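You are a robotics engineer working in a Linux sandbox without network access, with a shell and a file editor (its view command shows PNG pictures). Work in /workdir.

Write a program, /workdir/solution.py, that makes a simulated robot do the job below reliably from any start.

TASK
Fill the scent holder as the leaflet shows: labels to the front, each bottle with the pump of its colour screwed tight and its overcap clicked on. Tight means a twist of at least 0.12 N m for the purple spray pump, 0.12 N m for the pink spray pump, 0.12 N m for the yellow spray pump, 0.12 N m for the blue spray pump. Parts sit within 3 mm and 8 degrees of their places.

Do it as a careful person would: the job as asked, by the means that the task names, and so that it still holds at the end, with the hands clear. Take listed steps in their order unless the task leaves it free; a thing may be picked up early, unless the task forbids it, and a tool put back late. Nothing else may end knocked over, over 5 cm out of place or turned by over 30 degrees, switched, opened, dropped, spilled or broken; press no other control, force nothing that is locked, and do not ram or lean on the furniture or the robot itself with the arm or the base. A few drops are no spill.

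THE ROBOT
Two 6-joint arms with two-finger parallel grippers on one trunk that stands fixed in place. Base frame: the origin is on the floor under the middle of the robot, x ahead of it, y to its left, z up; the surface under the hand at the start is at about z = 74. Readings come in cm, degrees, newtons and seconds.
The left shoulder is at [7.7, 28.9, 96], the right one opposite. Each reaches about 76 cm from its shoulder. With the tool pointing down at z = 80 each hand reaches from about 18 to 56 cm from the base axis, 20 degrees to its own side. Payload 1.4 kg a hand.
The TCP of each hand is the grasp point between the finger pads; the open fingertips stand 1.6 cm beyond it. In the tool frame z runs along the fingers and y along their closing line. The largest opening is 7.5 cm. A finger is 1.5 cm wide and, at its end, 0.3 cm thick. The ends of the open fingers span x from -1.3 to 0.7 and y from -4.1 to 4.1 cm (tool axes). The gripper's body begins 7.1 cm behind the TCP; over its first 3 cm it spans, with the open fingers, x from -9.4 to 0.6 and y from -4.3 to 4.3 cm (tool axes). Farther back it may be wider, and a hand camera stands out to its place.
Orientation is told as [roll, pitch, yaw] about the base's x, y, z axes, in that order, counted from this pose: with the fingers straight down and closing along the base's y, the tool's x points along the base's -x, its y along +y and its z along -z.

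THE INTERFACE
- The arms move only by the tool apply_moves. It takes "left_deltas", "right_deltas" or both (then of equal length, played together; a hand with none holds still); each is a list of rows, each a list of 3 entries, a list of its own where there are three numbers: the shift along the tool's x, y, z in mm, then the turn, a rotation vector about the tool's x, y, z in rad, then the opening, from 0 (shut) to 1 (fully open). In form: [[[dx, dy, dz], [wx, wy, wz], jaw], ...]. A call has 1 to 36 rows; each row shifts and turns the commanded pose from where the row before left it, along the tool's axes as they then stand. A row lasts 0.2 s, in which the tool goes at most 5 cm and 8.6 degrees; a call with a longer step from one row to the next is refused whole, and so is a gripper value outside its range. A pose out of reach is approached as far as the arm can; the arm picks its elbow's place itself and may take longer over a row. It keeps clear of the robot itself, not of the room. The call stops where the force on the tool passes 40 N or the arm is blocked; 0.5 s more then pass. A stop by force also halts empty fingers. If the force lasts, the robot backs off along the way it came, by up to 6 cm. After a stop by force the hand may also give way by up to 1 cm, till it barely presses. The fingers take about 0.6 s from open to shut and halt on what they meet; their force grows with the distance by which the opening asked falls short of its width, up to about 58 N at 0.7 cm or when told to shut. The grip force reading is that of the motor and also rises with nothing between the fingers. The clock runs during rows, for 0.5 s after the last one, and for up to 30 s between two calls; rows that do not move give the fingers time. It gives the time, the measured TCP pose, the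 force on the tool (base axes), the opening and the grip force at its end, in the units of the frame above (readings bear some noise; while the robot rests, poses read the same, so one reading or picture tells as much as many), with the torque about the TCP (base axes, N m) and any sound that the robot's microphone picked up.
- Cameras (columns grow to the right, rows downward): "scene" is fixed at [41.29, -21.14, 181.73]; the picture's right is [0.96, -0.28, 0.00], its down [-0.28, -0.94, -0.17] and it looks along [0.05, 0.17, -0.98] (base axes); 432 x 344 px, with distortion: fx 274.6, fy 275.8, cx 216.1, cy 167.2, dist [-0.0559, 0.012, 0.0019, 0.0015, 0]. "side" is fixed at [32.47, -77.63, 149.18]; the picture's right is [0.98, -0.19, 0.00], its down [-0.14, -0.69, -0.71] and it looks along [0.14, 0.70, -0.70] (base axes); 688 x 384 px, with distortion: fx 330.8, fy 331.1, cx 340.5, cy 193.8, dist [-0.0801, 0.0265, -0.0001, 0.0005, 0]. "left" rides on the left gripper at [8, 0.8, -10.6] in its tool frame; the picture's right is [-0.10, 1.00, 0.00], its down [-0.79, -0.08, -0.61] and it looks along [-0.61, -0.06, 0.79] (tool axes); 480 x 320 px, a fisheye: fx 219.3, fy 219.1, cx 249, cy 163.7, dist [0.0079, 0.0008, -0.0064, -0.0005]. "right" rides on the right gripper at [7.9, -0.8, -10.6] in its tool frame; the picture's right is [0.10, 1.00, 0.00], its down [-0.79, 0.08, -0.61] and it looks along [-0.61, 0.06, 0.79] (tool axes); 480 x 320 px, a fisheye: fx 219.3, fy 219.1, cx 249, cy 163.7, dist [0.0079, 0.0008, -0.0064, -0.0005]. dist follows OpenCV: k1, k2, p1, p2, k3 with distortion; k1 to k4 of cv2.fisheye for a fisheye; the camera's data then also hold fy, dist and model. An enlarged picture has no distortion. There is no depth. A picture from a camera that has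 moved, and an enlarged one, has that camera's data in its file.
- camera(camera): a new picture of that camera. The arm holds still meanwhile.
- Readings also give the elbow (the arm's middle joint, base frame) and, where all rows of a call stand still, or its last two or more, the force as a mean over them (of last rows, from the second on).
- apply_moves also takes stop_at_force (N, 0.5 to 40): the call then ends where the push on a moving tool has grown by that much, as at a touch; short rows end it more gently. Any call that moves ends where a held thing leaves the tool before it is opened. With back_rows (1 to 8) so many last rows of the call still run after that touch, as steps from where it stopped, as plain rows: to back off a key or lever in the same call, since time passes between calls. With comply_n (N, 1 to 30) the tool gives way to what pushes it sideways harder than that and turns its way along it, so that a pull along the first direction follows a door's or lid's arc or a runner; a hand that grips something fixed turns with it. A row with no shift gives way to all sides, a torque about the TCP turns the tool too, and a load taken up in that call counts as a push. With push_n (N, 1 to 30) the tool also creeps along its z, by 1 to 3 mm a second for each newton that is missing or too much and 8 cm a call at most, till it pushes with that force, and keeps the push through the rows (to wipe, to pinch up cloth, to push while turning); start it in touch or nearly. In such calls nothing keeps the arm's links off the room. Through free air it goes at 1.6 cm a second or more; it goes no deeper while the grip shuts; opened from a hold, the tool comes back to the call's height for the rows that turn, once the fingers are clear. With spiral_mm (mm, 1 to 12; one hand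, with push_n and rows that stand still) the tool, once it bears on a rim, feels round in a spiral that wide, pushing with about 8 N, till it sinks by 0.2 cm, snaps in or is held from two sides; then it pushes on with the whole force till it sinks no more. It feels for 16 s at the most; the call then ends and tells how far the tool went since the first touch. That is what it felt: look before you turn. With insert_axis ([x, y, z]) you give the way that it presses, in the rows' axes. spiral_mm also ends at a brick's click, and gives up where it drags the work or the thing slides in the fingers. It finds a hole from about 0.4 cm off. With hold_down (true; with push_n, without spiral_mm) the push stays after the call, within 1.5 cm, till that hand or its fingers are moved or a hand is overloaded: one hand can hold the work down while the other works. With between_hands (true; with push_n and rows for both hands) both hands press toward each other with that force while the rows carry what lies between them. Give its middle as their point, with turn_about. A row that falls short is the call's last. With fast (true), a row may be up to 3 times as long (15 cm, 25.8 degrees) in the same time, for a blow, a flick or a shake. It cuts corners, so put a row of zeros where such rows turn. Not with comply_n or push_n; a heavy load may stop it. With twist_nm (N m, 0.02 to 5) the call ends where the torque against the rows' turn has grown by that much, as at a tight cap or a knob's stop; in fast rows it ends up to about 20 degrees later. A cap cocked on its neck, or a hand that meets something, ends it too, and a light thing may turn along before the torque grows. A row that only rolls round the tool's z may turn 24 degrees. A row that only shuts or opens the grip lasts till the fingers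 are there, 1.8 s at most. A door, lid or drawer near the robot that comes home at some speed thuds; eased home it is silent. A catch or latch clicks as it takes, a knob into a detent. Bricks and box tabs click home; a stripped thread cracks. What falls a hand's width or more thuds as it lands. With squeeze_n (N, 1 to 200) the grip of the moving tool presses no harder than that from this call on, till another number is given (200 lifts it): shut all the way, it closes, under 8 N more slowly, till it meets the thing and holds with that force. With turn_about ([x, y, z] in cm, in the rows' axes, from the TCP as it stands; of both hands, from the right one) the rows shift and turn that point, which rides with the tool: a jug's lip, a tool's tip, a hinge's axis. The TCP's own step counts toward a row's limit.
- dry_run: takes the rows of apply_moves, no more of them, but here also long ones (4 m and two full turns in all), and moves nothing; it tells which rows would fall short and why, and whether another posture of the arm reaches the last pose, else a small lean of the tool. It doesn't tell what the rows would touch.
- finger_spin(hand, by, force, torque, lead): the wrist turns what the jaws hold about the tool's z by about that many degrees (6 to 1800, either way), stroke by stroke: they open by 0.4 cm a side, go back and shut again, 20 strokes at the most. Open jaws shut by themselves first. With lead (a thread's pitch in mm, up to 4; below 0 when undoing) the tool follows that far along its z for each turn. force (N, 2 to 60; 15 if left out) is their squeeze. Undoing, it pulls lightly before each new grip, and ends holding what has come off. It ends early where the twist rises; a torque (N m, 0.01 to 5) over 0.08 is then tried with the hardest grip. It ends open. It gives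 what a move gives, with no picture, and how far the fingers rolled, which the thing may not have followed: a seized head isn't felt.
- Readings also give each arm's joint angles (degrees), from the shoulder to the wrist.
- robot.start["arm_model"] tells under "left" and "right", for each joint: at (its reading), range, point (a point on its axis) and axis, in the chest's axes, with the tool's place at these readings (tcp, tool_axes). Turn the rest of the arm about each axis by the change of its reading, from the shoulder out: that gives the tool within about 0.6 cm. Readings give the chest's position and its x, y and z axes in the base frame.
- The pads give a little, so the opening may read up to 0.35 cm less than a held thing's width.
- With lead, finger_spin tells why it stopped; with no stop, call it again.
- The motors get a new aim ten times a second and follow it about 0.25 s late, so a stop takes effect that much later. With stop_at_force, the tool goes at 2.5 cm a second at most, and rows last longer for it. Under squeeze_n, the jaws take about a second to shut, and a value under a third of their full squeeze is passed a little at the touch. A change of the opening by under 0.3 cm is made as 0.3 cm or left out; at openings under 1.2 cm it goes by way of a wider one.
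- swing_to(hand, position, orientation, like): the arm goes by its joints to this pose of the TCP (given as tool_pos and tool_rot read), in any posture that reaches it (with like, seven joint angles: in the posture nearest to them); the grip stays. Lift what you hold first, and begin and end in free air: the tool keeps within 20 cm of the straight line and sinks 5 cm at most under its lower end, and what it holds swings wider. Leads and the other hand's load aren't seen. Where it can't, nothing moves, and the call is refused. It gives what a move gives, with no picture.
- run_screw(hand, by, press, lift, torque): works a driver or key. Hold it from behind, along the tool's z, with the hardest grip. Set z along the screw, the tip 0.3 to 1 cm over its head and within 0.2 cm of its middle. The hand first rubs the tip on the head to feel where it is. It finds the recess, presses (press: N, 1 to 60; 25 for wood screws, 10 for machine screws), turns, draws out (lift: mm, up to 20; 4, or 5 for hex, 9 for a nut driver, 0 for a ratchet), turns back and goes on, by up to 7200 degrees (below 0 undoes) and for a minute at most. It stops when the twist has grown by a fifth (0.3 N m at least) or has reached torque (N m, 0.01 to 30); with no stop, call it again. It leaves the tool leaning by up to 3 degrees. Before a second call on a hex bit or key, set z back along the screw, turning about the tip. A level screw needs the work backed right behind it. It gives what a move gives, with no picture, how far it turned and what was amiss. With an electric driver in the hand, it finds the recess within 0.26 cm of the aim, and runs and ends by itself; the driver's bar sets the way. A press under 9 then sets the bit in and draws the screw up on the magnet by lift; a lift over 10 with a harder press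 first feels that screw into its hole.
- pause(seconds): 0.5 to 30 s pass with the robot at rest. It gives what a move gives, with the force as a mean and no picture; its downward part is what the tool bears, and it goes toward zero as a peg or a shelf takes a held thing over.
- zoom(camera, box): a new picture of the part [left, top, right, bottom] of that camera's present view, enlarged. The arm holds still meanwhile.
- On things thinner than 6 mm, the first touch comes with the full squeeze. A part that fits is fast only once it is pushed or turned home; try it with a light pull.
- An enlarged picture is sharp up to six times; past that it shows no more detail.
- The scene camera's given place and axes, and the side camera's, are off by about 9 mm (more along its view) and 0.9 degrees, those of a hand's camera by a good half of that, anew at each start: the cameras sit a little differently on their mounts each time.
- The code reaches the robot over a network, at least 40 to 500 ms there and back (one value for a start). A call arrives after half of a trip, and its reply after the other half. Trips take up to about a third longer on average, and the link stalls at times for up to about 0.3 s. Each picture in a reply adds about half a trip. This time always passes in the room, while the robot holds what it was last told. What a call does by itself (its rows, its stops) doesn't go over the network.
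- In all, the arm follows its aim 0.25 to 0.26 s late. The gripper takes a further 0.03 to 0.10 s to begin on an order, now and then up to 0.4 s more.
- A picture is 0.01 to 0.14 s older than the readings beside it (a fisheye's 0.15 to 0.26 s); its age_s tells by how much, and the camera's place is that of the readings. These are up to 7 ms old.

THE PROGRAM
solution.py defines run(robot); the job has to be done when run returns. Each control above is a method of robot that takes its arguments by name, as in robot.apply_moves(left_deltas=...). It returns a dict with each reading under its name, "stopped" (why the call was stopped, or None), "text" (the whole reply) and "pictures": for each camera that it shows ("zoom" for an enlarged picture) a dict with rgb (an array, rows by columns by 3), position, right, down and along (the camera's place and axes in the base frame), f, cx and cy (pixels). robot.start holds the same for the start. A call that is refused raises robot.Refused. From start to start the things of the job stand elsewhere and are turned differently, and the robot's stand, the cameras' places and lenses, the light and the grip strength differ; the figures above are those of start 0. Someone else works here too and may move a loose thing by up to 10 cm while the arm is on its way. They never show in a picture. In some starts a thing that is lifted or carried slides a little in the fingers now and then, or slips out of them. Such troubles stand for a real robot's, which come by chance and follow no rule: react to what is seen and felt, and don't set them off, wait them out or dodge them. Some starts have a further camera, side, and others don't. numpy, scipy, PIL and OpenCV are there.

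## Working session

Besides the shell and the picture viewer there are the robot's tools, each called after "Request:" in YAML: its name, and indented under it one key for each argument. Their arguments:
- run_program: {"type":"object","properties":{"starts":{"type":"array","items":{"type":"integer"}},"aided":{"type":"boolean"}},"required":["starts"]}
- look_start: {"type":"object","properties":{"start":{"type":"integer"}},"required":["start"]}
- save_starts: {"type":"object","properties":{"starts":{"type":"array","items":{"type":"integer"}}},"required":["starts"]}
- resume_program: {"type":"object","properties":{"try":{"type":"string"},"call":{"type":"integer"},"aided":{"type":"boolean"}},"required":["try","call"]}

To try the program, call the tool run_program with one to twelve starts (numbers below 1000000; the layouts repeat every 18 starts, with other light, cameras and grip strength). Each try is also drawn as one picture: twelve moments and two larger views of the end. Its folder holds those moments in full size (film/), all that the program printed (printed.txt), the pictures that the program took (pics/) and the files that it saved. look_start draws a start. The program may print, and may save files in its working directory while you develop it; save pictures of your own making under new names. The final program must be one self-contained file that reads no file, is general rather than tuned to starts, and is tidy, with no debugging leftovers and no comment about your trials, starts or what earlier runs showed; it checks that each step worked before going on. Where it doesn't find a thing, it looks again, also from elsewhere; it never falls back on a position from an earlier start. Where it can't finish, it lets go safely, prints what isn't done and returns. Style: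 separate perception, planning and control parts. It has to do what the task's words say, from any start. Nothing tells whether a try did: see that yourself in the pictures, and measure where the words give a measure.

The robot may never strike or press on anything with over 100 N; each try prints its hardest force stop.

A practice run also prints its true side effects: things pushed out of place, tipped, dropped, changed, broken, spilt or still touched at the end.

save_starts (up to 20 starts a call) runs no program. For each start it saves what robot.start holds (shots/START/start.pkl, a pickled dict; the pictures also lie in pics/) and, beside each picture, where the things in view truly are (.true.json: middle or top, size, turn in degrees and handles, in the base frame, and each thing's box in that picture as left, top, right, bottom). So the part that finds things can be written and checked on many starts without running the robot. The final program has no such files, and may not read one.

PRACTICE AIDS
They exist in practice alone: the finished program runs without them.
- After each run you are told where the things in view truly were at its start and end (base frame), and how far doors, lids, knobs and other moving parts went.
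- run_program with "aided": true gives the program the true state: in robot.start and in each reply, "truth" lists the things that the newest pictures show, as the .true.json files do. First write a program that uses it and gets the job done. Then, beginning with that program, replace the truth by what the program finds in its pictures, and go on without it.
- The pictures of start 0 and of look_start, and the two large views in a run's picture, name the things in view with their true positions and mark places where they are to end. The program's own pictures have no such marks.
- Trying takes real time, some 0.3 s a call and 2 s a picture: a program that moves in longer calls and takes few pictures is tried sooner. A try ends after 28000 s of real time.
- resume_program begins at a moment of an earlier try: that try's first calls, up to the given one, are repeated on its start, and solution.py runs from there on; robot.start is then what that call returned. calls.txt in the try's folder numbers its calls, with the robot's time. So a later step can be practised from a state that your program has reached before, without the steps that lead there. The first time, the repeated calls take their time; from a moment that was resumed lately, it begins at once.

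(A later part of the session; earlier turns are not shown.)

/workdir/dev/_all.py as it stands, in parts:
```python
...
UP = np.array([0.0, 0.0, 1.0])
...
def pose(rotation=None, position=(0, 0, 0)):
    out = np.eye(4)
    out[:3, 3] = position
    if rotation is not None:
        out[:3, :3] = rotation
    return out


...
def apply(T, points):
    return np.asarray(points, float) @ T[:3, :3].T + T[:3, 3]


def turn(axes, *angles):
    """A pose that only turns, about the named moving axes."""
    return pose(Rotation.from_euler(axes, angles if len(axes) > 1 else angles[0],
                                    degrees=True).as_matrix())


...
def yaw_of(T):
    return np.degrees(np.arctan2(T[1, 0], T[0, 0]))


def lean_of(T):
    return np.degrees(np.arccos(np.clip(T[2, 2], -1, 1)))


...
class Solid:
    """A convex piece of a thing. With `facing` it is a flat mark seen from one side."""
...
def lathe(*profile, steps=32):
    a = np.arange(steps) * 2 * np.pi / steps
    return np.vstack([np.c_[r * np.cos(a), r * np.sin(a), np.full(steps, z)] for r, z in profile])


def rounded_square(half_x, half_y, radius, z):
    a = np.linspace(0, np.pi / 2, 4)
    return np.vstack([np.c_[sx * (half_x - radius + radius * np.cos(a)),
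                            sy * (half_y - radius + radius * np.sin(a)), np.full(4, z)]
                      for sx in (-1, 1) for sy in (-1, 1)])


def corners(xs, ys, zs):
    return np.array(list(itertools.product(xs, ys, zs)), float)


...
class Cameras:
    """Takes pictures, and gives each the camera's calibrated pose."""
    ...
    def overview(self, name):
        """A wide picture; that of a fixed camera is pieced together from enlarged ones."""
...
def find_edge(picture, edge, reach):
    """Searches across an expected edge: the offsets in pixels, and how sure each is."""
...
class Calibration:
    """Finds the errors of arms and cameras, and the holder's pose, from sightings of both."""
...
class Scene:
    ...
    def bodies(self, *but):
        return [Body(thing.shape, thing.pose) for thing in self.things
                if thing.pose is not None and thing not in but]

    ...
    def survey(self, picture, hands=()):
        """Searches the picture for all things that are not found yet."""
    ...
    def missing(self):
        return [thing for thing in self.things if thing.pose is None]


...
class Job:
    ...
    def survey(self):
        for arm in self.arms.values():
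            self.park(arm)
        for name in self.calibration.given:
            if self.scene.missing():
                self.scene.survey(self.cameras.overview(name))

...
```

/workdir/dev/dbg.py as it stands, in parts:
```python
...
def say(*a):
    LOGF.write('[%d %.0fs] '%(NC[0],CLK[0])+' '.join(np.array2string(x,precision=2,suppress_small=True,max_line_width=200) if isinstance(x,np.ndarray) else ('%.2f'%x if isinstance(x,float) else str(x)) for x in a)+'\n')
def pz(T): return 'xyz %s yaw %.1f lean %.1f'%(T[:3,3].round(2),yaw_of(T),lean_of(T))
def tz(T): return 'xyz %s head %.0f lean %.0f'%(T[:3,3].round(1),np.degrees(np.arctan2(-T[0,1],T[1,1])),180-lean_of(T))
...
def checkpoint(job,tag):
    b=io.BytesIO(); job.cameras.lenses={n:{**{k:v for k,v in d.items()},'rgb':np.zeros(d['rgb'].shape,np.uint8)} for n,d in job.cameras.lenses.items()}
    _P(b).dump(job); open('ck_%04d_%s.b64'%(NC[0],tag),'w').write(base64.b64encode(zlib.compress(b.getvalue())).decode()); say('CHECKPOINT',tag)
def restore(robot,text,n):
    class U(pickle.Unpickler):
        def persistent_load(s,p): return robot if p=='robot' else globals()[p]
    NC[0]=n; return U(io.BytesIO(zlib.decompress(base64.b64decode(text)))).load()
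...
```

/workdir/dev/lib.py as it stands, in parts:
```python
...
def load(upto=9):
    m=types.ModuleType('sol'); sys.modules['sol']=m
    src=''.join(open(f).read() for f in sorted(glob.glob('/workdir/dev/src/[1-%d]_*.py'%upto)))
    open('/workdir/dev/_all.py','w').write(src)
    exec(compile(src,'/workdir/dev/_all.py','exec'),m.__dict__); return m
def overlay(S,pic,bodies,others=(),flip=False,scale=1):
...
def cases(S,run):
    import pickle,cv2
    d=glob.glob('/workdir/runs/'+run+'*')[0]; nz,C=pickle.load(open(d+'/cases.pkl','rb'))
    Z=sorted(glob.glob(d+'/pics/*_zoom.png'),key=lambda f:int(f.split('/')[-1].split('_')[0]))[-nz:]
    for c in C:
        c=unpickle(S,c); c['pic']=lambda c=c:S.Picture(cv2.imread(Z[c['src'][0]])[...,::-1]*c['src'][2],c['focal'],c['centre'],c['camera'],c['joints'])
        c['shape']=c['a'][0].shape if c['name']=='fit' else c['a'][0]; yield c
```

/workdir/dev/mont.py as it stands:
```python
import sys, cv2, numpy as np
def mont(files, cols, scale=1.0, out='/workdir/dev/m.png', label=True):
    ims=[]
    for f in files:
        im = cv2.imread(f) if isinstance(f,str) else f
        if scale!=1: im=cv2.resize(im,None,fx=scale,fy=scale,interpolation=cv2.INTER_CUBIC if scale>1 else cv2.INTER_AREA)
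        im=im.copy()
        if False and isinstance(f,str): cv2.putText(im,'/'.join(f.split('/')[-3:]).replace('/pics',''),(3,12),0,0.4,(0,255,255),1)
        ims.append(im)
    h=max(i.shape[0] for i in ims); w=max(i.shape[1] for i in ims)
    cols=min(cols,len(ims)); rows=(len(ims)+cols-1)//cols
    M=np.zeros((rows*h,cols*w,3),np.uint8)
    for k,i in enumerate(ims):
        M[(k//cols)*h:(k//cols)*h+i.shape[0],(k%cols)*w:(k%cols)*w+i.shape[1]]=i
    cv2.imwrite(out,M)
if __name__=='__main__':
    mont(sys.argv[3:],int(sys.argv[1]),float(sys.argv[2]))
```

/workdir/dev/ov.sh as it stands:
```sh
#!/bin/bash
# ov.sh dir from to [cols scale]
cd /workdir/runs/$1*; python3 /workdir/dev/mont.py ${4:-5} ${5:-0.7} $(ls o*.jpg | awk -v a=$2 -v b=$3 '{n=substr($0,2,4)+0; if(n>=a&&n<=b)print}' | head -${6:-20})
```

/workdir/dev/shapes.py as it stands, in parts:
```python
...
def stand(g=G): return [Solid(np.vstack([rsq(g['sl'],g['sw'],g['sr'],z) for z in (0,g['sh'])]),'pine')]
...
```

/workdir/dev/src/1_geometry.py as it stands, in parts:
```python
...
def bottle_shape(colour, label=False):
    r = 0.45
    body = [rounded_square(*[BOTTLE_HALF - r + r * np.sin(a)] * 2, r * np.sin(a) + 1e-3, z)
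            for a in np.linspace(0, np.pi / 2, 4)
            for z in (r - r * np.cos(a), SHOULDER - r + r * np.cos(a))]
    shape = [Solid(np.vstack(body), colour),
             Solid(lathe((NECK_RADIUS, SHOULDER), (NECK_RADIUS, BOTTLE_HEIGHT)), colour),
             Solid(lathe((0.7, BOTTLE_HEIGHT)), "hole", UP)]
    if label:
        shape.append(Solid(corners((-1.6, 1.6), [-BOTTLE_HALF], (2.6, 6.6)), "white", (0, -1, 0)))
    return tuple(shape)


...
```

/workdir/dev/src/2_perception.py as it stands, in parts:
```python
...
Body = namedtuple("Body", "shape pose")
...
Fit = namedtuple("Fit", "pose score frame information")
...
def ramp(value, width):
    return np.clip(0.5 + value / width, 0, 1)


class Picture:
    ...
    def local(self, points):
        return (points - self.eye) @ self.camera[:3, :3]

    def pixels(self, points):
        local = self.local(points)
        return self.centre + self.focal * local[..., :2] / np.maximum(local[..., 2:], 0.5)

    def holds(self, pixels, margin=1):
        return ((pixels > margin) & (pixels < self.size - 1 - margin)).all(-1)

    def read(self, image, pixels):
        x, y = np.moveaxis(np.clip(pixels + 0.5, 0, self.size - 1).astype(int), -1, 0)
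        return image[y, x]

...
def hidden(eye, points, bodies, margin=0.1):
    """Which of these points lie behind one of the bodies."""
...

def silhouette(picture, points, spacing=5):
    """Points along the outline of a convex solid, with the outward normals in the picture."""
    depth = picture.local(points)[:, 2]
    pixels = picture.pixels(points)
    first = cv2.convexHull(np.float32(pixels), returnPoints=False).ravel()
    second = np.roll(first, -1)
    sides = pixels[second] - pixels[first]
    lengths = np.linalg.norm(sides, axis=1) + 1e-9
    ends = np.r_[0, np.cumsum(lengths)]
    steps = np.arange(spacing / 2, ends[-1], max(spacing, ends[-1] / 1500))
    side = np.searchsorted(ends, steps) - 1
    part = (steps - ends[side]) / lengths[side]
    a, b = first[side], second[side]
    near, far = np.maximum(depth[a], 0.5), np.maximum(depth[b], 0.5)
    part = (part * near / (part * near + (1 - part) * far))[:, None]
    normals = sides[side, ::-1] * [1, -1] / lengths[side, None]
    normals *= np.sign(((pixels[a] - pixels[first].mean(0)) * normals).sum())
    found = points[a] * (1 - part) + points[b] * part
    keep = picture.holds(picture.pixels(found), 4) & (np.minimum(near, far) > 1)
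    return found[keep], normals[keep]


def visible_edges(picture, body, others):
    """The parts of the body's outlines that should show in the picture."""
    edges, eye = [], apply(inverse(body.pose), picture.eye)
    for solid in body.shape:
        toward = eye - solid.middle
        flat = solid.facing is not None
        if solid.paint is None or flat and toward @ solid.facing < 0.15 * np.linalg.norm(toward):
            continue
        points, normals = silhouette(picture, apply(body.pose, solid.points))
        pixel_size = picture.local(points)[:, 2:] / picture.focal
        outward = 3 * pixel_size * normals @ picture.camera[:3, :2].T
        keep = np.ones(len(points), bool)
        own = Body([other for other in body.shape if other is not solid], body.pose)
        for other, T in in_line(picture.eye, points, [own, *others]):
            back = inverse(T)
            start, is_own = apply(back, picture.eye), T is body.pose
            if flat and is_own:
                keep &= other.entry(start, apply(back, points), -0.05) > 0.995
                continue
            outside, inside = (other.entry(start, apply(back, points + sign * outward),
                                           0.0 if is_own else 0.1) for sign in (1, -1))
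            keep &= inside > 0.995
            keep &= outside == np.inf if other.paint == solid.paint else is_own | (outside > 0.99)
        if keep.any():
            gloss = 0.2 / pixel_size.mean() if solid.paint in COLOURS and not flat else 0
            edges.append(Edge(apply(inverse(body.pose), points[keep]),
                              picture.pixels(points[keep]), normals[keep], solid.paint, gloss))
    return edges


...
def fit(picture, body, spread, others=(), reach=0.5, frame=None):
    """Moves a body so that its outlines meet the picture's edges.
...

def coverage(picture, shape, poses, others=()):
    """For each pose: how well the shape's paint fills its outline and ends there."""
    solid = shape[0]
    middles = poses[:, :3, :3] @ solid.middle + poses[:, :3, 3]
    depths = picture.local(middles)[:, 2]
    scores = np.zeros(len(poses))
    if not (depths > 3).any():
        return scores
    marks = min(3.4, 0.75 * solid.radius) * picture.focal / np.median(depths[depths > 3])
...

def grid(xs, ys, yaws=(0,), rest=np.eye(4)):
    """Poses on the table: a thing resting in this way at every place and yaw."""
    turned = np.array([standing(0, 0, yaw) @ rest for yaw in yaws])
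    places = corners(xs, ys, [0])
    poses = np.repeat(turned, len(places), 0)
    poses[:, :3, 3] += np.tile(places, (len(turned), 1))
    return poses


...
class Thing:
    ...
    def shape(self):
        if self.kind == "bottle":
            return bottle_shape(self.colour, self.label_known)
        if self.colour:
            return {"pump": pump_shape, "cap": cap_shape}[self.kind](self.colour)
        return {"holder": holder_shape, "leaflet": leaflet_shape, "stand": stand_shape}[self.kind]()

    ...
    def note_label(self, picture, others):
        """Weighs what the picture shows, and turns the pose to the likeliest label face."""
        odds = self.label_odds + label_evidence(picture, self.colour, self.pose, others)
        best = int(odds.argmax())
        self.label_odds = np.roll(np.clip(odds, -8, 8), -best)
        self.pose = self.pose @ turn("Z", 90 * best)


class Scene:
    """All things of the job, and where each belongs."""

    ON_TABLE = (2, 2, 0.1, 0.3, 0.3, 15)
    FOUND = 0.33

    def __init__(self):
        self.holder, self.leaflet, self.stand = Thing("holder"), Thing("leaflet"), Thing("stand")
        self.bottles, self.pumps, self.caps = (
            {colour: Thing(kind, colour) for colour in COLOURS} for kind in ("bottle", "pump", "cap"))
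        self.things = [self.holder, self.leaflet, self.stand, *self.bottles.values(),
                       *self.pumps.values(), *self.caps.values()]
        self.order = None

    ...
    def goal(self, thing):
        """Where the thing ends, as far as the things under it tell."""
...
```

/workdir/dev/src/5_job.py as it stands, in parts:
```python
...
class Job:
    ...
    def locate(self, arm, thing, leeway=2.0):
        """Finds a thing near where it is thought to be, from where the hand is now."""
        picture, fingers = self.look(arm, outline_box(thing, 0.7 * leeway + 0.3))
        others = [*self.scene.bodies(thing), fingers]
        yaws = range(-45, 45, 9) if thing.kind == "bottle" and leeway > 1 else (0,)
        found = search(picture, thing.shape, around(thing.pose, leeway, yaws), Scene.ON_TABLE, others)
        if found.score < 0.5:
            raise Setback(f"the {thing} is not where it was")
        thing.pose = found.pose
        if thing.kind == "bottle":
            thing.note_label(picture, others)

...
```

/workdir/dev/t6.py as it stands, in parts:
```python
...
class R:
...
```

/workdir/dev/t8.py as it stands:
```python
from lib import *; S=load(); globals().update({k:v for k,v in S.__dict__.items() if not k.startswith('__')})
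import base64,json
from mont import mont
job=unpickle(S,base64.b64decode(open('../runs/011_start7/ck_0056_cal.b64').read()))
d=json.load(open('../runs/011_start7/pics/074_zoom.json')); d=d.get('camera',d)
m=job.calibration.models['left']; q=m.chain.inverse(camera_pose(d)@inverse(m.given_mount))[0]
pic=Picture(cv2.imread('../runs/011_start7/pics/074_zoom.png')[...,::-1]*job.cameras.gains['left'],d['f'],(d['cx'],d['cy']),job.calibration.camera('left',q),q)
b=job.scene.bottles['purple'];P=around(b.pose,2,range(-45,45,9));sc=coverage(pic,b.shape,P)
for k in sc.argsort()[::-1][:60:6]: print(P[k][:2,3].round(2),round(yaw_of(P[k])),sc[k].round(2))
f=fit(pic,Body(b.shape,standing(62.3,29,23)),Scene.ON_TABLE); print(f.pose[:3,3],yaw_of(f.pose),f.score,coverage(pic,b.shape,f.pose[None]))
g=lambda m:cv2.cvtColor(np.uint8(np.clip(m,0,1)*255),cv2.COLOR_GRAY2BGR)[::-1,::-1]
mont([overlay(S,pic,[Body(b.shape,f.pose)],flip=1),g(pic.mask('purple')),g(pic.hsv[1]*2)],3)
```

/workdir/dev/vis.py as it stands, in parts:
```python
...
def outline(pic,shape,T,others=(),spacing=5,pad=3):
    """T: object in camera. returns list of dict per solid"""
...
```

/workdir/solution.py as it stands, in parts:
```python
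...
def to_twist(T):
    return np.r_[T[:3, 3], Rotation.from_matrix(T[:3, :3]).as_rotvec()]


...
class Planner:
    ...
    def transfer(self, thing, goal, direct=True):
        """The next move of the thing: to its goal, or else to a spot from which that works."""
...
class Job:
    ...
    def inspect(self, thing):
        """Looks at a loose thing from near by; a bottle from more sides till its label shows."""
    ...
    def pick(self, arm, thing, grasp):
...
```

View /workdir/dev/m.png

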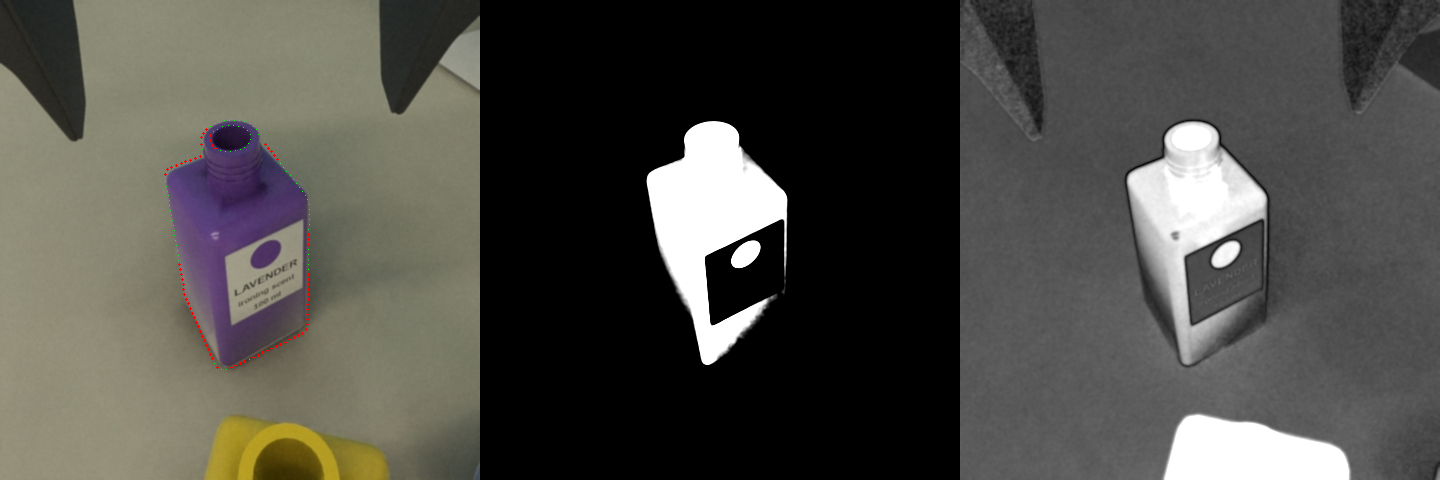

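```bash
cd /workdir/dev; python3 - <<'E'
s=open('src/2_perception.py').read()
a=s.index("def coverage(");b=s.index("def grid(")
s=s[:a]+'''def screen(picture, paint, bodies):
    """For each pixel, the depth beyond which it tells nothing about a thing of this paint."""
    out = np.full(picture.rgb.shape[:2], np.inf, np.float32)
    layers = []
    for body in bodies:
        for solid in body.shape:
            points = apply(body.pose, solid.points)
            depths = picture.local(points)[:, 2]
            if depths.min() > 1 and (solid.facing is None or solid.paint == paint):
                layers.append((0.0 if solid.paint == paint else float(depths.max()), points))
    for depth, points in sorted(layers, key=lambda layer: -layer[0]):
        cv2.fillConvexPoly(out, cv2.convexHull(np.int32(picture.pixels(points))), depth)
    return out


def coverage(picture, shape, poses, others=()):
    """For each pose: how well the shape's paint fills its outline and ends there."""
    solid = shape[0]
    middles = poses[:, :3, :3] @ solid.middle + poses[:, :3, 3]
    depths = picture.local(middles)[:, 2]
    scores = np.zeros(len(poses))
    if not (depths > 3).any():
        return scores
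    depth = np.median(depths[depths > 3])
    marks = min(3.4, 0.75 * solid.radius) * picture.focal / depth
    band = np.clip(0.1 * solid.radius, 0.3, 1.2) * picture.focal / depth
    mask = picture.mask(solid.paint)
    unmarked = cv2.morphologyEx(mask, cv2.MORPH_CLOSE, np.ones([int(min(marks, 240)) | 1] * 2))
    near_paint = picture.read(cv2.blur(unmarked, (15, 15)), picture.pixels(middles)) > 0.1
    chosen = np.nonzero(near_paint & (depths > 3))[0]
    chosen = chosen[~hidden(picture.eye, middles[chosen], others, -0.5)]
    limit = screen(picture, solid.paint, others)

    # Poses that are turned alike and lie close together share one outline.
    keys = np.c_[poses[chosen, :3, :2].reshape(-1, 6) * 30, middles[chosen] * 6 / depth].round()
    groups = np.unique(keys, axis=0, return_inverse=True)[1].ravel()
    for group in np.unique(groups):
        members = chosen[groups == group]
        typical = Body(shape, poses[members[len(members) // 2]])
        edges = [edge for edge in visible_edges(picture, typical, (), max(1.5 * band, 3), -400)
                 if edge.paint == solid.paint]
        if not edges:
            continue
        normals = band * np.vstack([edge.normals for edge in edges])
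        points = np.vstack([edge.points for edge in edges])
        rim = picture.pixels(points @ poses[members, :3, :3].transpose(0, 2, 1)
                             + poses[members, None, :3, 3])

        def mean(image, pixels):
            shown = picture.holds(pixels) & (picture.read(limit, pixels) > depths[members, None])
            return (picture.read(image, pixels) * shown).sum(1) / (shown.sum(1) + 1e-6), shown.mean(1)

        filled, shown = np.mean([mean(unmarked, rim - k * normals) for k in (0.5, 1, 2)], 0)
        spilled = np.mean([mean(mask, rim + k * normals)[0] for k in (0.4, 1)], 0)
        scores[members] = (filled - spilled) * ramp(shown - 0.35, 0.4)
    return scores


def search(picture, shape, poses, spread, others=(), tries=5):
    """The best fit that begins at one of these poses; its score is 0 if there is none."""
    scores = coverage(picture, shape, poses, others)
    middles = poses[:, :3, :3] @ shape[0].middle + poses[:, :3, 3]
    reach = np.clip(0.1 * shape[0].radius, 0.4, 1.5)
    best = Fit(None, 0.0, None, None)
    for _ in range(tries):
        if best.score > 0.85 or scores.max(initial=0) < max(0.15, best.score - 0.15):
            break
        k = scores.argmax()
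        found = fit(picture, Body(shape, poses[k]), spread, others, reach)
        best = max(best, found._replace(score=found.score ** 0.6 * scores[k] ** 0.4),
                   key=lambda result: result.score)
        alike = np.einsum("nij,ij->n", poses[:, :3, :3], poses[k, :3, :3]) > 2.93
        scores[alike & (np.linalg.norm(middles - middles[k], axis=1) < 1.2 * reach)] = 0
    return best


'''+s[b:]
s=s.replace("def silhouette(picture, points, spacing=5):","def silhouette(picture, points, spacing, margin):").replace("picture.holds(picture.pixels(found), 4)","picture.holds(picture.pixels(found), margin)")
s=s.replace("def visible_edges(picture, body, others):","def visible_edges(picture, body, others, spacing=5, margin=4):").replace("silhouette(picture, apply(body.pose, solid.points))","silhouette(picture, apply(body.pose, solid.points), spacing, margin)")
s=s.replace("    ON_TABLE = (2, 2, 0.1, 0.3, 0.3, 15)\n","    ON_TABLE = (2, 2, 0.1, 0.3, 0.3, 15)\n    NEAR_BY = (2, 2, 0.4, 0.7, 0.7, 15)\n")
open('src/2_perception.py','w').write(s)
s=open('src/5_job.py').read()
s=s.replace("yaws), Scene.ON_TABLE, others)","yaws), Scene.NEAR_BY, others)")
open('src/5_job.py','w').write(s)
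s=open('t8.py').read()
s=s[:s.index("f=fit(")]+'''
import time;t=time.time()
f=search(pic,b.shape,P,Scene.NEAR_BY); print(f.pose[:3,3],yaw_of(f.pose),lean_of(f.pose),f.score,time.time()-t)
b.pose=f.pose;b.note_label(pic,[]);print(b.label_odds,yaw_of(b.pose))
# label plane, rectified
Y,X=np.meshgrid(np.arange(8,0,-.02),np.arange(-2.4,2.4,.02),indexing='ij')
uv=np.float32(pic.pixels(apply(b.pose,np.stack([X,X*0-2.1,Y],-1))));r=cv2.remap(pic.mask('purple'),uv,None,1)
w=r<.5;print('x',X[0][w[200:260].mean(0)>.5][[0,-1]],[(round(X[0][i],2)) for i in np.nonzero(np.diff(w[240:260].mean(0)>.5))[0]],[round(Y[i,0],2) for i in np.nonzero(np.diff(w[:,50:65].mean(1)>.5))[0]])
mont([overlay(S,pic,[Body(b.shape,b.pose)],flip=1)],3)
'''
open('t8.py','w').write(s)
E
python3 - < t8.py;python3 - < t6.py | cut -c1-230
```

```text
[62.24 28.95] 22 0.76
[62.24 28.95] 31 0.7
[62.24 29.17] 22 0.67
[62.91 28.95] 22 0.65
[62.68 28.95] 40 0.64
[62.91 28.73] 31 0.63
[62.02 29.17] 4 0.62
[63.13 28.95] 13 0.61
[62.24 28.73] 31 0.61
[62.46 28.95] 40 0.6
[62.59160416 29.00653477 73.56851685] 21.274549654387744 0.38238100231408023 0.7340783652245058 0.16246271133422852
[ 3.09038734  0.          0.         -0.34398808] -68.7261007018572
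x [-2.4   2.38] [np.float64(-2.22), np.float64(-1.56)] [np.float64(6.74), np.float64(2.78), np.float64(0.62)]
0 hold 0.99(0.2s) leaf 0.57(0.3s) stand 0.91(0.3s) b 0.70(0.1s) p 0.80(0.0s) c 0.75(0.0s) b 0.85(0.1s) p 0.88(0.0s) c 0.76(0.0s) b 0.85(0.1s) p 0.92(0.0s) c 0.66(0.0s) b 0.58(0.1s) p 0.69(0.0s) c 0.67(0.0s)
1 hold 0.82(0.2s) leaf 0.64(0.3s) stand 0.88(0.3s) b 0.59(0.1s) p 0.58(0.0s) c 0.81(0.0s) b 0.59(0.1s) p 0.00(0.0s) c 0.74(0.0s) b 0.84(0.2s) p 0.83(0.0s) c 0.79(0.0s) b 0.37(0.1s) p 0.00(0.0s) c 0.58(0.0s)
2 hold 0.91(0.1s) leaf 0.68(0.3s) stand 0.89(0.3s) b 0.67(0.1s) p 0.72(0.0s) c 0.81(0.0s) b 0.85(0.1s) p 0.70(0.0s) c 0.88(0.0s) b 0.84(0.1s) p 0.86(0.0s) c 0.77(0.0s) b 0.52(0.2s) p 0.70(0.0s) c 0.61(0.0s)
3 hold 0.86(0.2s) leaf 0.68(0.4s) stand 1.00(0.3s) b 0.76(0.1s) p 0.83(0.0s) c 0.72(0.0s) b 0.64(0.1s) p 0.80(0.0s) c 0.67(0.0s) b 0.76(0.1s) p 0.73(0.0s) c 0.87(0.0s) b 0.45(0.2s) p 0.70(0.0s) c 0.64(0.0s)
4 hold 0.94(0.1s) leaf 0.67(0.3s) stand 0.91(0.3s) b 0.63(0.1s) p 0.76(0.0s) c 0.70(0.0s) b 0.73(0.1s) p 0.80(0.0s) c 0.70(0.0s) b 0.84(0.1s) p 0.86(0.0s) c 0.73(0.0s) b 0.54(0.1s) p 0.72(0.0s) c 0.65(0.0s)
5 hold 0.95(0.1s) leaf 0.71(0.2s) stand 0.96(0.3s) b 0.47(0.1s) p 0.81(0.0s) c 0.79(0.0s) b 0.71(0.1s) p 0.84(0.0s) c 0.92(0.0s) b 0.84(0.1s) p 0.80(0.0s) c 0.65(0.0s) b 0.57(0.1s) p 0.68(0.0s) c 0.63(0.0s)
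6 hold 0.90(0.1s) leaf 0.60(0.3s) stand 0.90(0.3s) b 0.70(0.1s) p 0.70(0.0s) c 0.83(0.0s) b 0.82(0.1s) p 0.85(0.0s) c 0.93(0.0s) b 0.91(0.1s) p 0.77(0.0s) c 0.85(0.0s) b 0.80(0.1s) p 0.70(0.0s) c 0.64(0.0s)
7 hold 0.88(0.1s) leaf 0.77(0.3s) stand 0.92(0.3s) b 0.68(0.1s) p 0.79(0.0s) c 0.83(0.0s) b 0.71(0.1s) p 0.83(0.0s) c 0.85(0.0s) b 0.72(0.1s) p 0.92(0.0s) c 0.87(0.0s) b 0.65(0.1s) p 0.72(0.0s) c 0.85(0.0s)
8 hold 0.82(0.3s) leaf 0.69(0.3s) stand 0.93(0.3s) b 0.61(0.1s) p 0.79(0.0s) c 0.80(0.0s) b 0.71(0.2s) p 0.86(0.0s) c 0.73(0.0s) b 0.78(0.1s) p 0.87(0.0s) c 0.75(0.0s) b 0.60(0.1s) p 0.72(0.0s) c 0.58(0.0s)
```

```bash
cd /workdir/dev; sed -i 's/(2.6, 6.6)), "white"/(2.7, 6.7)), "white"/' src/1_geometry.py; cat > t7.py <<'E'
exec(open('t6.py').read().split('ims=[]')[0])
L=pickle.load(open(f'../runs/009_start1/log.pkl','rb')); cams=Cameras(R(L),Calibration(L['start']))
pic=cams.overview('scene'); sc=Scene(); sc.survey(pic); print([str(t) for t in sc.missing()])
u=pic.pixels(sc.stand.middle).astype(int); sl=np.s_[u[1]-80:u[1]+80,u[0]-110:u[0]+110]
g=lambda m:cv2.cvtColor(np.uint8(np.clip(m,0,1)*255),cv2.COLOR_GRAY2BGR)[sl]
B=sc.bodies(); u2=pic.pixels(sc.bottles['blue'].middle).astype(int)
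mont([overlay(S,pic,B,B)[sl],g(pic.mask('pink')),g(pic.mask('blue')),overlay(S,pic,B,B)[u2[1]-80:u2[1]+80,u2[0]-110:u2[0]+110]],4,2)
E
python3 - < t7.py
```

```text
[]
```

View /workdir/dev/m.png

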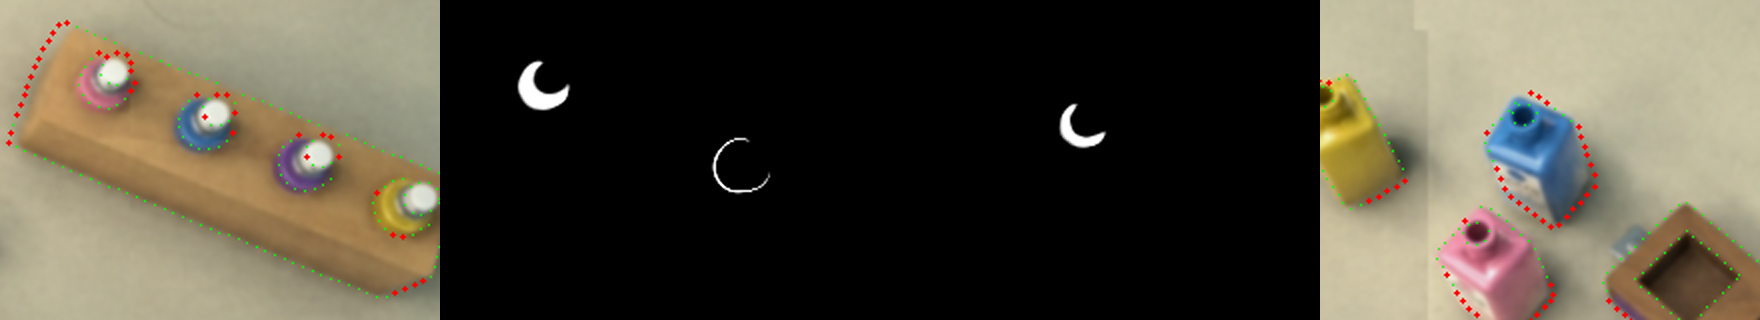

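```bash
cd /workdir/dev; sed -i 's/FOUND = 0.33/FOUND = 0.25/' src/2_perception.py; sed -n '1,3p;55,58p' ../runs/011_start7/calls.txt | cut -c1-150
cat > build.py <<'E'
import glob,sys,subprocess
src=''.join(open(f).read() for f in sorted(glob.glob('/workdir/dev/src/[1-9]_*.py')))
for extra in sys.argv[1:]:
    if ':' in extra:
        r,t=extra.split(':'); f=sorted(glob.glob(f'/workdir/runs/{r}*/ck_*{t}*.b64'))[0]; n=int(f.split('ck_')[1][:4]); print(f.split('/')[-2],n)
        src+='\nCK=(%r,%d)\n'%(open(f).read(),n)
    else: src+='\n\n'+open('/workdir/dev/'+extra).read()
open('/workdir/solution.py','w').write(src)
subprocess.run('cd /workdir && python3 -c "import solution"',shell=True)
E
cat > x2.py <<'E'
@guarded
def run(robot):
    job=restore(robot,*CK); sc=job.scene
    for b in sc.bottles.values():
        job.inspect(b); say(b,pz(b.pose),b.label_odds)
    checkpoint(job,'insp')
    b=sc.bottles['purple']; plan=job.planner.transfer(b,sc.goal(b)); arm=job.arms[plan.hand]; say(plan.hand,plan.final,tz(plan.grasp))
    job.pick(arm,b,plan.grasp); say(arm.width,to_twist(job.in_hand@plan.grasp)); checkpoint(job,'held')
E
python3 build.py dbg.py x2.py 011:cal
```

```text
1 1.1 s swing_to
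2 2.1 s swing_to
3 2.3 s zoom
55 91.1 s apply_moves
56 91.2 s zoom
57 99.8 s apply_moves
58 101.7 s apply_moves
011_start7 56
```

Request:
resume_program:
  try: "011_start7"
  call: 56

```text
start 7: the program ran to its end; ended at 167 s after 36 calls; force stops 0; side effects: scent purple is still touched; picture: runs/012_start7/film.png
truly, at the start (base frame, cm): purple scent bottle middle [62.0, 29.2, 78.9], turned -67.0 degrees; pink scent bottle middle [33.8, 14.1, 78.9], turned 148.0 degrees; yellow scent bottle middle [51.4, 29.1, 78.9], turned -20.0 degrees; blue scent bottle middle [51.7, 21.2, 78.9], turned 110.0 degrees; purple spray pump middle [52.8, -36.0, 80.0], turned -97.0 degrees; purple overcap middle [33.9, -17.8, 75.5], turned -65.0 degrees; pink spray pump middle [54.1, -24.9, 80.0], turned -97.0 degrees; pink overcap middle [38.9, -35.9, 75.5], turned -63.0 degrees; yellow spray pump middle [52.1, -41.6, 80.0], turned -97.0 degrees; yellow overcap middle [38.3, -23.9, 75.5], turned -83.0 degrees; blue spray pump middle [53.4, -30.5, 80.0], turned -97.0 degrees; blue overcap middle [43.4, -41.7, 75.5], turned -103.0 degrees; pump stand middle [53.1, -33.3, 77.7], turned -97.0 degrees
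truly, at the end (base frame, cm): purple scent bottle middle [61.5, 29.1, 85.0], turned -68.0 degrees; pink scent bottle middle [33.8, 14.1, 78.9], turned 148.0 degrees; yellow scent bottle middle [51.4, 29.1, 78.9], turned -20.0 degrees; blue scent bottle middle [51.7, 21.2, 78.9], turned 110.0 degrees; purple spray pump middle [52.8, -36.0, 80.0], turned -97.0 degrees; purple overcap middle [33.9, -17.8, 75.5], turned -65.0 degrees; pink spray pump middle [54.1, -24.9, 80.0], turned -97.0 degrees; pink overcap middle [38.9, -35.9, 75.5], turned -63.0 degrees; yellow spray pump middle [52.1, -41.6, 80.0], turned -97.0 degrees; yellow overcap middle [38.3, -23.9, 75.5], turned -83.0 degrees; blue spray pump middle [53.4, -30.5, 80.0], turned -97.0 degrees; blue overcap middle [43.4, -41.7, 75.5], turned -103.0 degrees; leaflet middle [79.2, -9.4, 87.3], turned -73.0 degrees; pump stand middle [53.1, -33.3, 77.7], turned -97.0 degrees
```

```bash
cd /workdir/runs/012_start7; cut -c1-150 log.txt; sed -n '1,2p;56,58p' calls.txt; ../../dev/ov.sh 012 0 1000 6 0.6 36
```

```text
[56 0s] inspect purple bottle
[56 0s] go right xyz [ 19. -50.  97.] head -58 lean 0
[58 101s] go left xyz [57.6 28.5 89.6] head -1 lean 20
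[60 108s]     search purple 0.73 xyz [62.55 29.01 73.55] yaw 21.1 lean 0.3
[60 108s] purple bottle xyz [62.55 29.01 73.55] yaw -68.9 lean 0.3 [ 3.05  0.    0.   -0.39]
[60 108s] inspect pink bottle
[60 108s] go left xyz [29.6 16.  89.6] head -30 lean 20
[62 113s]     search pink 1.00 xyz [34.45 13.73 73.85] yaw 58.3 lean 0.3
[62 113s] go left xyz [29.7 11.9 89.4] head 15 lean 20
[64 117s]     search pink 0.80 xyz [34.7  13.93 73.76] yaw 58.6 lean 0.6
[64 117s] go left xyz [32.8 18.7 89.3] head -74 lean 20
[66 122s]     search pink 0.73 xyz [34.4  13.75 73.81] yaw 58.4 lean 0.3
[66 122s] pink bottle xyz [34.4  13.75 73.81] yaw 148.4 lean 0.3 [ 1.84 -8.   -4.71  0.  ]
[66 122s] inspect yellow bottle
[66 122s] go left xyz [46.9 28.4 89.6] head -1 lean 20
[68 128s]     search yellow 0.91 xyz [51.89 29.22 73.71] yaw 69.9 lean 0.6
[68 128s] go left xyz [48.6 25.3 89.3] head 44 lean 20
[70 131s]     search yellow 0.94 xyz [51.84 28.93 73.7 ] yaw 69.6 lean 0.7
[70 131s] yellow bottle xyz [51.84 28.93 73.7 ] yaw -20.4 lean 0.7 [ 5.6   0.    0.   -6.33]
[70 131s] inspect blue bottle
[70 131s] go left xyz [47.3 21.4 89.6] head -11 lean 20
[72 135s]     search blue 0.67 xyz [52.4  20.81 73.66] yaw 18.6 lean 0.5
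[72 135s] go left xyz [48.5 17.5 89.2] head 34 lean 20
[74 139s]     search blue 0.65 xyz [52.32 21.12 73.63] yaw 19.7 lean 0.9
[74 139s] go left xyz [49.1 25.  89.2] head -56 lean 20
[76 144s]     search blue 0.72 xyz [52.41 20.86 73.51] yaw 20.1 lean 0.8
[76 144s] blue bottle xyz [52.41 20.86 73.51] yaw 20.1 lean 0.8 [ 0.  0. -5. -8.]
[76 144s] CHECKPOINT insp
[76 144s] left True xyz [-0.  -0.4  6.4] head 90 lean 30
[76 144s] pick left purple bottle xyz [-0.  -0.4  6.4] head 90 lean 30
[76 144s] go left xyz [62.1 28.8 86.9] head 21 lean 30
[79 152s]     search purple 0.77 xyz [62.6  29.26 73.45] yaw -68.4 lean 0.8
[81 154s]     settle [0.58 0.15 0.77] -> [ 0.18 -0.13  0.21] 0.23 in 2
[83 157s]     settle [-0.36  0.11 -1.14] -> [-0.04  0.01 -0.01] 0.05 in 1
[84 157s]     search purple 0.78 xyz [62.51 29.2  73.51] yaw -68.4 lean 0.8
[88 162s]     settle [-0.13 -0.04  0.05] -> [-0.03  0.04  0.07] 0.09 in 4
[90 164s]     fit purple 0.77 xyz [62.98 29.02 73.58] yaw -68.5 lean 0.2
[92 167s]     fit purple 0.85 xyz [62.44 29.08 79.73] yaw -68.4 lean 0.8
[92 167s] 4.07 [ 0.07 -0.04  0.08 -0.01 -0.    0.  ]
[92 167s] CHECKPOINT held
[92 167s] END real 113 s
1 1.1 s swing_to
2 2.1 s swing_to
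56 91.2 s zoom
57 99.1 s apply_moves
58 101.0 s apply_moves
```

View /workdir/dev/m.png

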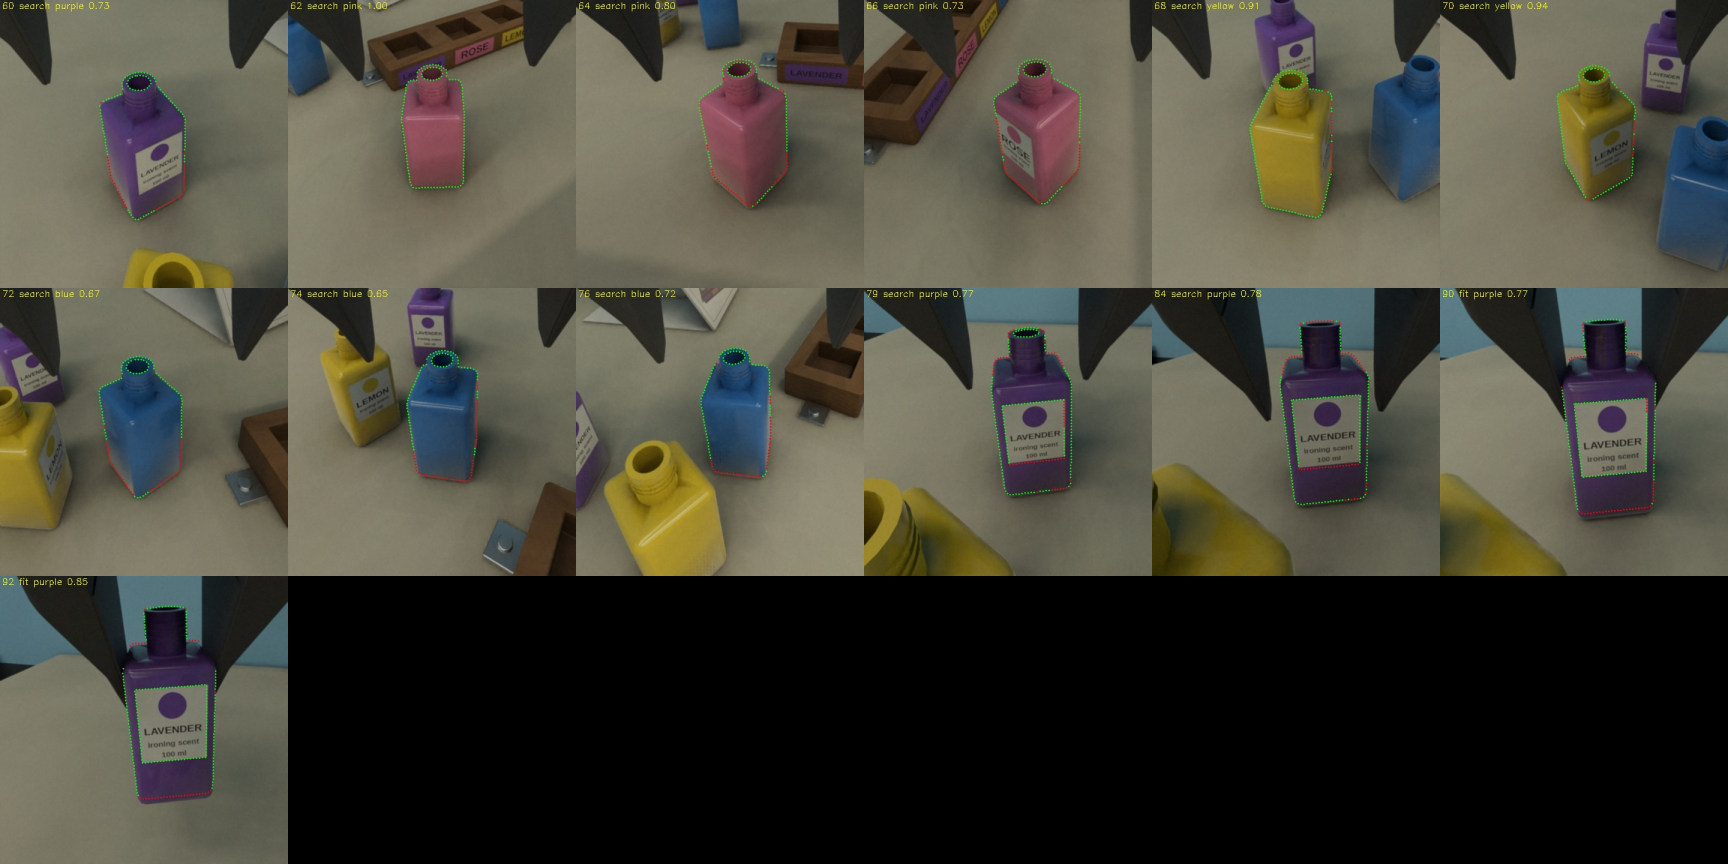

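```bash
cd /workdir/dev; cat > sfit.py <<'E'
from lib import *; S=load(); globals().update({k:v for k,v in S.__dict__.items() if not k.startswith('__')})
from mont import mont
def tune(items,build,g,names,steps,spread=(1,1,1,2,2,3),rounds=3):
    def ev(g,keep=False):
        tot=0
        for it in items:
            sh=build(g,it); f=fit(it['p'],Body(sh,it['T']),spread,it['o'],0.08)
            E=visible_edges(it['p'],Body(sh,f.pose),it['o']); off,q=np.hstack([find_edge(it['p'],e,4) for e in E])
            tot+=np.mean(np.minimum(1,2*q)*np.exp(-0.5*(off/1.2)**2))
            if keep: it['T']=f.pose; it['sh']=sh
        return tot/len(items)
    best=ev(g,True); print(best)
    for r in range(rounds):
        for n in names:
            for d in (1,-1):
                while True:
                    h={**g,n:round(g[n]+d*steps[r],3)}; s=ev(h)
                    if s>best+1e-4: g,best=h,s
                    else: break
        best=ev(g,True); print(round(best,3),g)
    return g
E
cat > t9.py <<'E'
exec(open('sfit.py').read())
import pickle
for n,name,k,r in pickle.load(open('../runs/012_start7/raw.pkl','rb')):
    if n>=87 and 'left_tool_pos' in r: print(n,r['left_tool_pos'],r['left_joint angles'],r['left_wrist_force'],r['left_gripper_width'],r['left_grasp_force'])
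items=[]
for c in cases(S,'012'):
    T=c['r'].pose; lab=c['n'] in (60,70,79,84,90,92)
    if c['n'] in (60,70): T=T@turn('Z',-90)
    items.append(dict(p=c['pic'](),T=T,o=c['a'][3 if c['name']=='search' else 2],c=c['shape'][0].paint,lab=lab))
def build(g,it):
    r=g['r'];w=g['w']
    body=[rounded_square(w-r+r*np.sin(a),w-r+r*np.sin(a),r*np.sin(a)+1e-3,z) for a in np.linspace(0,np.pi/2,4) for z in (g['rb']*(1-np.cos(a)),g['h']-r+r*np.cos(a))]
    sh=[Solid(np.vstack(body+[lathe((1.0,g['h2']))]),it['c']),Solid(lathe((g['nr'],g['h2']),(g['nr'],9.8)),it['c']),Solid(lathe((g['mr'],9.8)),'hole',UP)]
    if it['lab']: sh.append(Solid(corners((-g['lw'],g['lw']),[-w-g['lt']],(g['l0'],g['l1'])),'white',(0,-1,0)))
    return sh
g=dict(r=.45,rb=.3,w=2.1,h=7.5,h2=8.0,nr=1.,mr=.7,lw=1.6,l0=2.85,l1=6.75,lt=0.02)
g=tune(items,build,g,['h','h2','l0','l1','lw','r','rb','nr','mr','w'],(.08,.04,.02))
print([it['T'][2,3].round(2) for it in items])
mont([overlay(S,it['p'],[Body(it['sh'],it['T'])],it['o'],1)[40:440,80:400] for it in items[-5:]+items[:1]],6,0.9)
E
time python3 - < t9.py
```

```text
87 [61.57, 29.23, 79.71] [2.6, 59.4, 0.0, 58.5, 37.4, 101.9, 22.5] [-2.0, 0.5, -3.0] 6.22 0.1
88 [61.82, 29.15, 79.88] [2.6, 59.3, 0.0, 58.6, 36.7, 101.7, 22.5] [1.4, -0.6, -2.2] 6.22 0.0
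89 [62.13, 29.08, 80.13] [2.6, 59.1, 0.0, 58.5, 36.2, 101.3, 22.5] [1.4, 0.1, 1.0] 4.07 23.6
91 [61.65, 29.06, 86.3] [2.6, 55.8, 0.0, 50.4, 48.5, 101.3, 22.6] [-0.5, 0.6, -4.3] 4.07 24.4
0.6446628365972737
0.741 {'r': 0.53, 'rb': 0.22, 'w': 2.1, 'h': 7.74, 'h2': 8.0, 'nr': 1.0, 'mr': 0.7, 'lw': 1.6, 'l0': 2.85, 'l1': 6.75, 'lt': 0.02}
0.747 {'r': 0.53, 'rb': 0.22, 'w': 2.1, 'h': 7.78, 'h2': 8.0, 'nr': 1.0, 'mr': 0.7, 'lw': 1.6, 'l0': 2.85, 'l1': 6.79, 'lt': 0.02}
0.758 {'r': 0.51, 'rb': 0.22, 'w': 2.1, 'h': 7.78, 'h2': 7.98, 'nr': 1.0, 'mr': 0.68, 'lw': 1.62, 'l0': 2.87, 'l1': 6.79, 'lt': 0.02}
[np.float64(73.54), np.float64(73.95), np.float64(73.89), np.float64(73.92), np.float64(73.77), np.float64(73.72), np.float64(73.73), np.float64(73.5), np.float64(73.44), np.float64(73.49), np.float64(73.53), np.float64(73.49), np.float64(79.58)]
real	0m16.924s
user	0m16.979s
sys	0m0.100s
```

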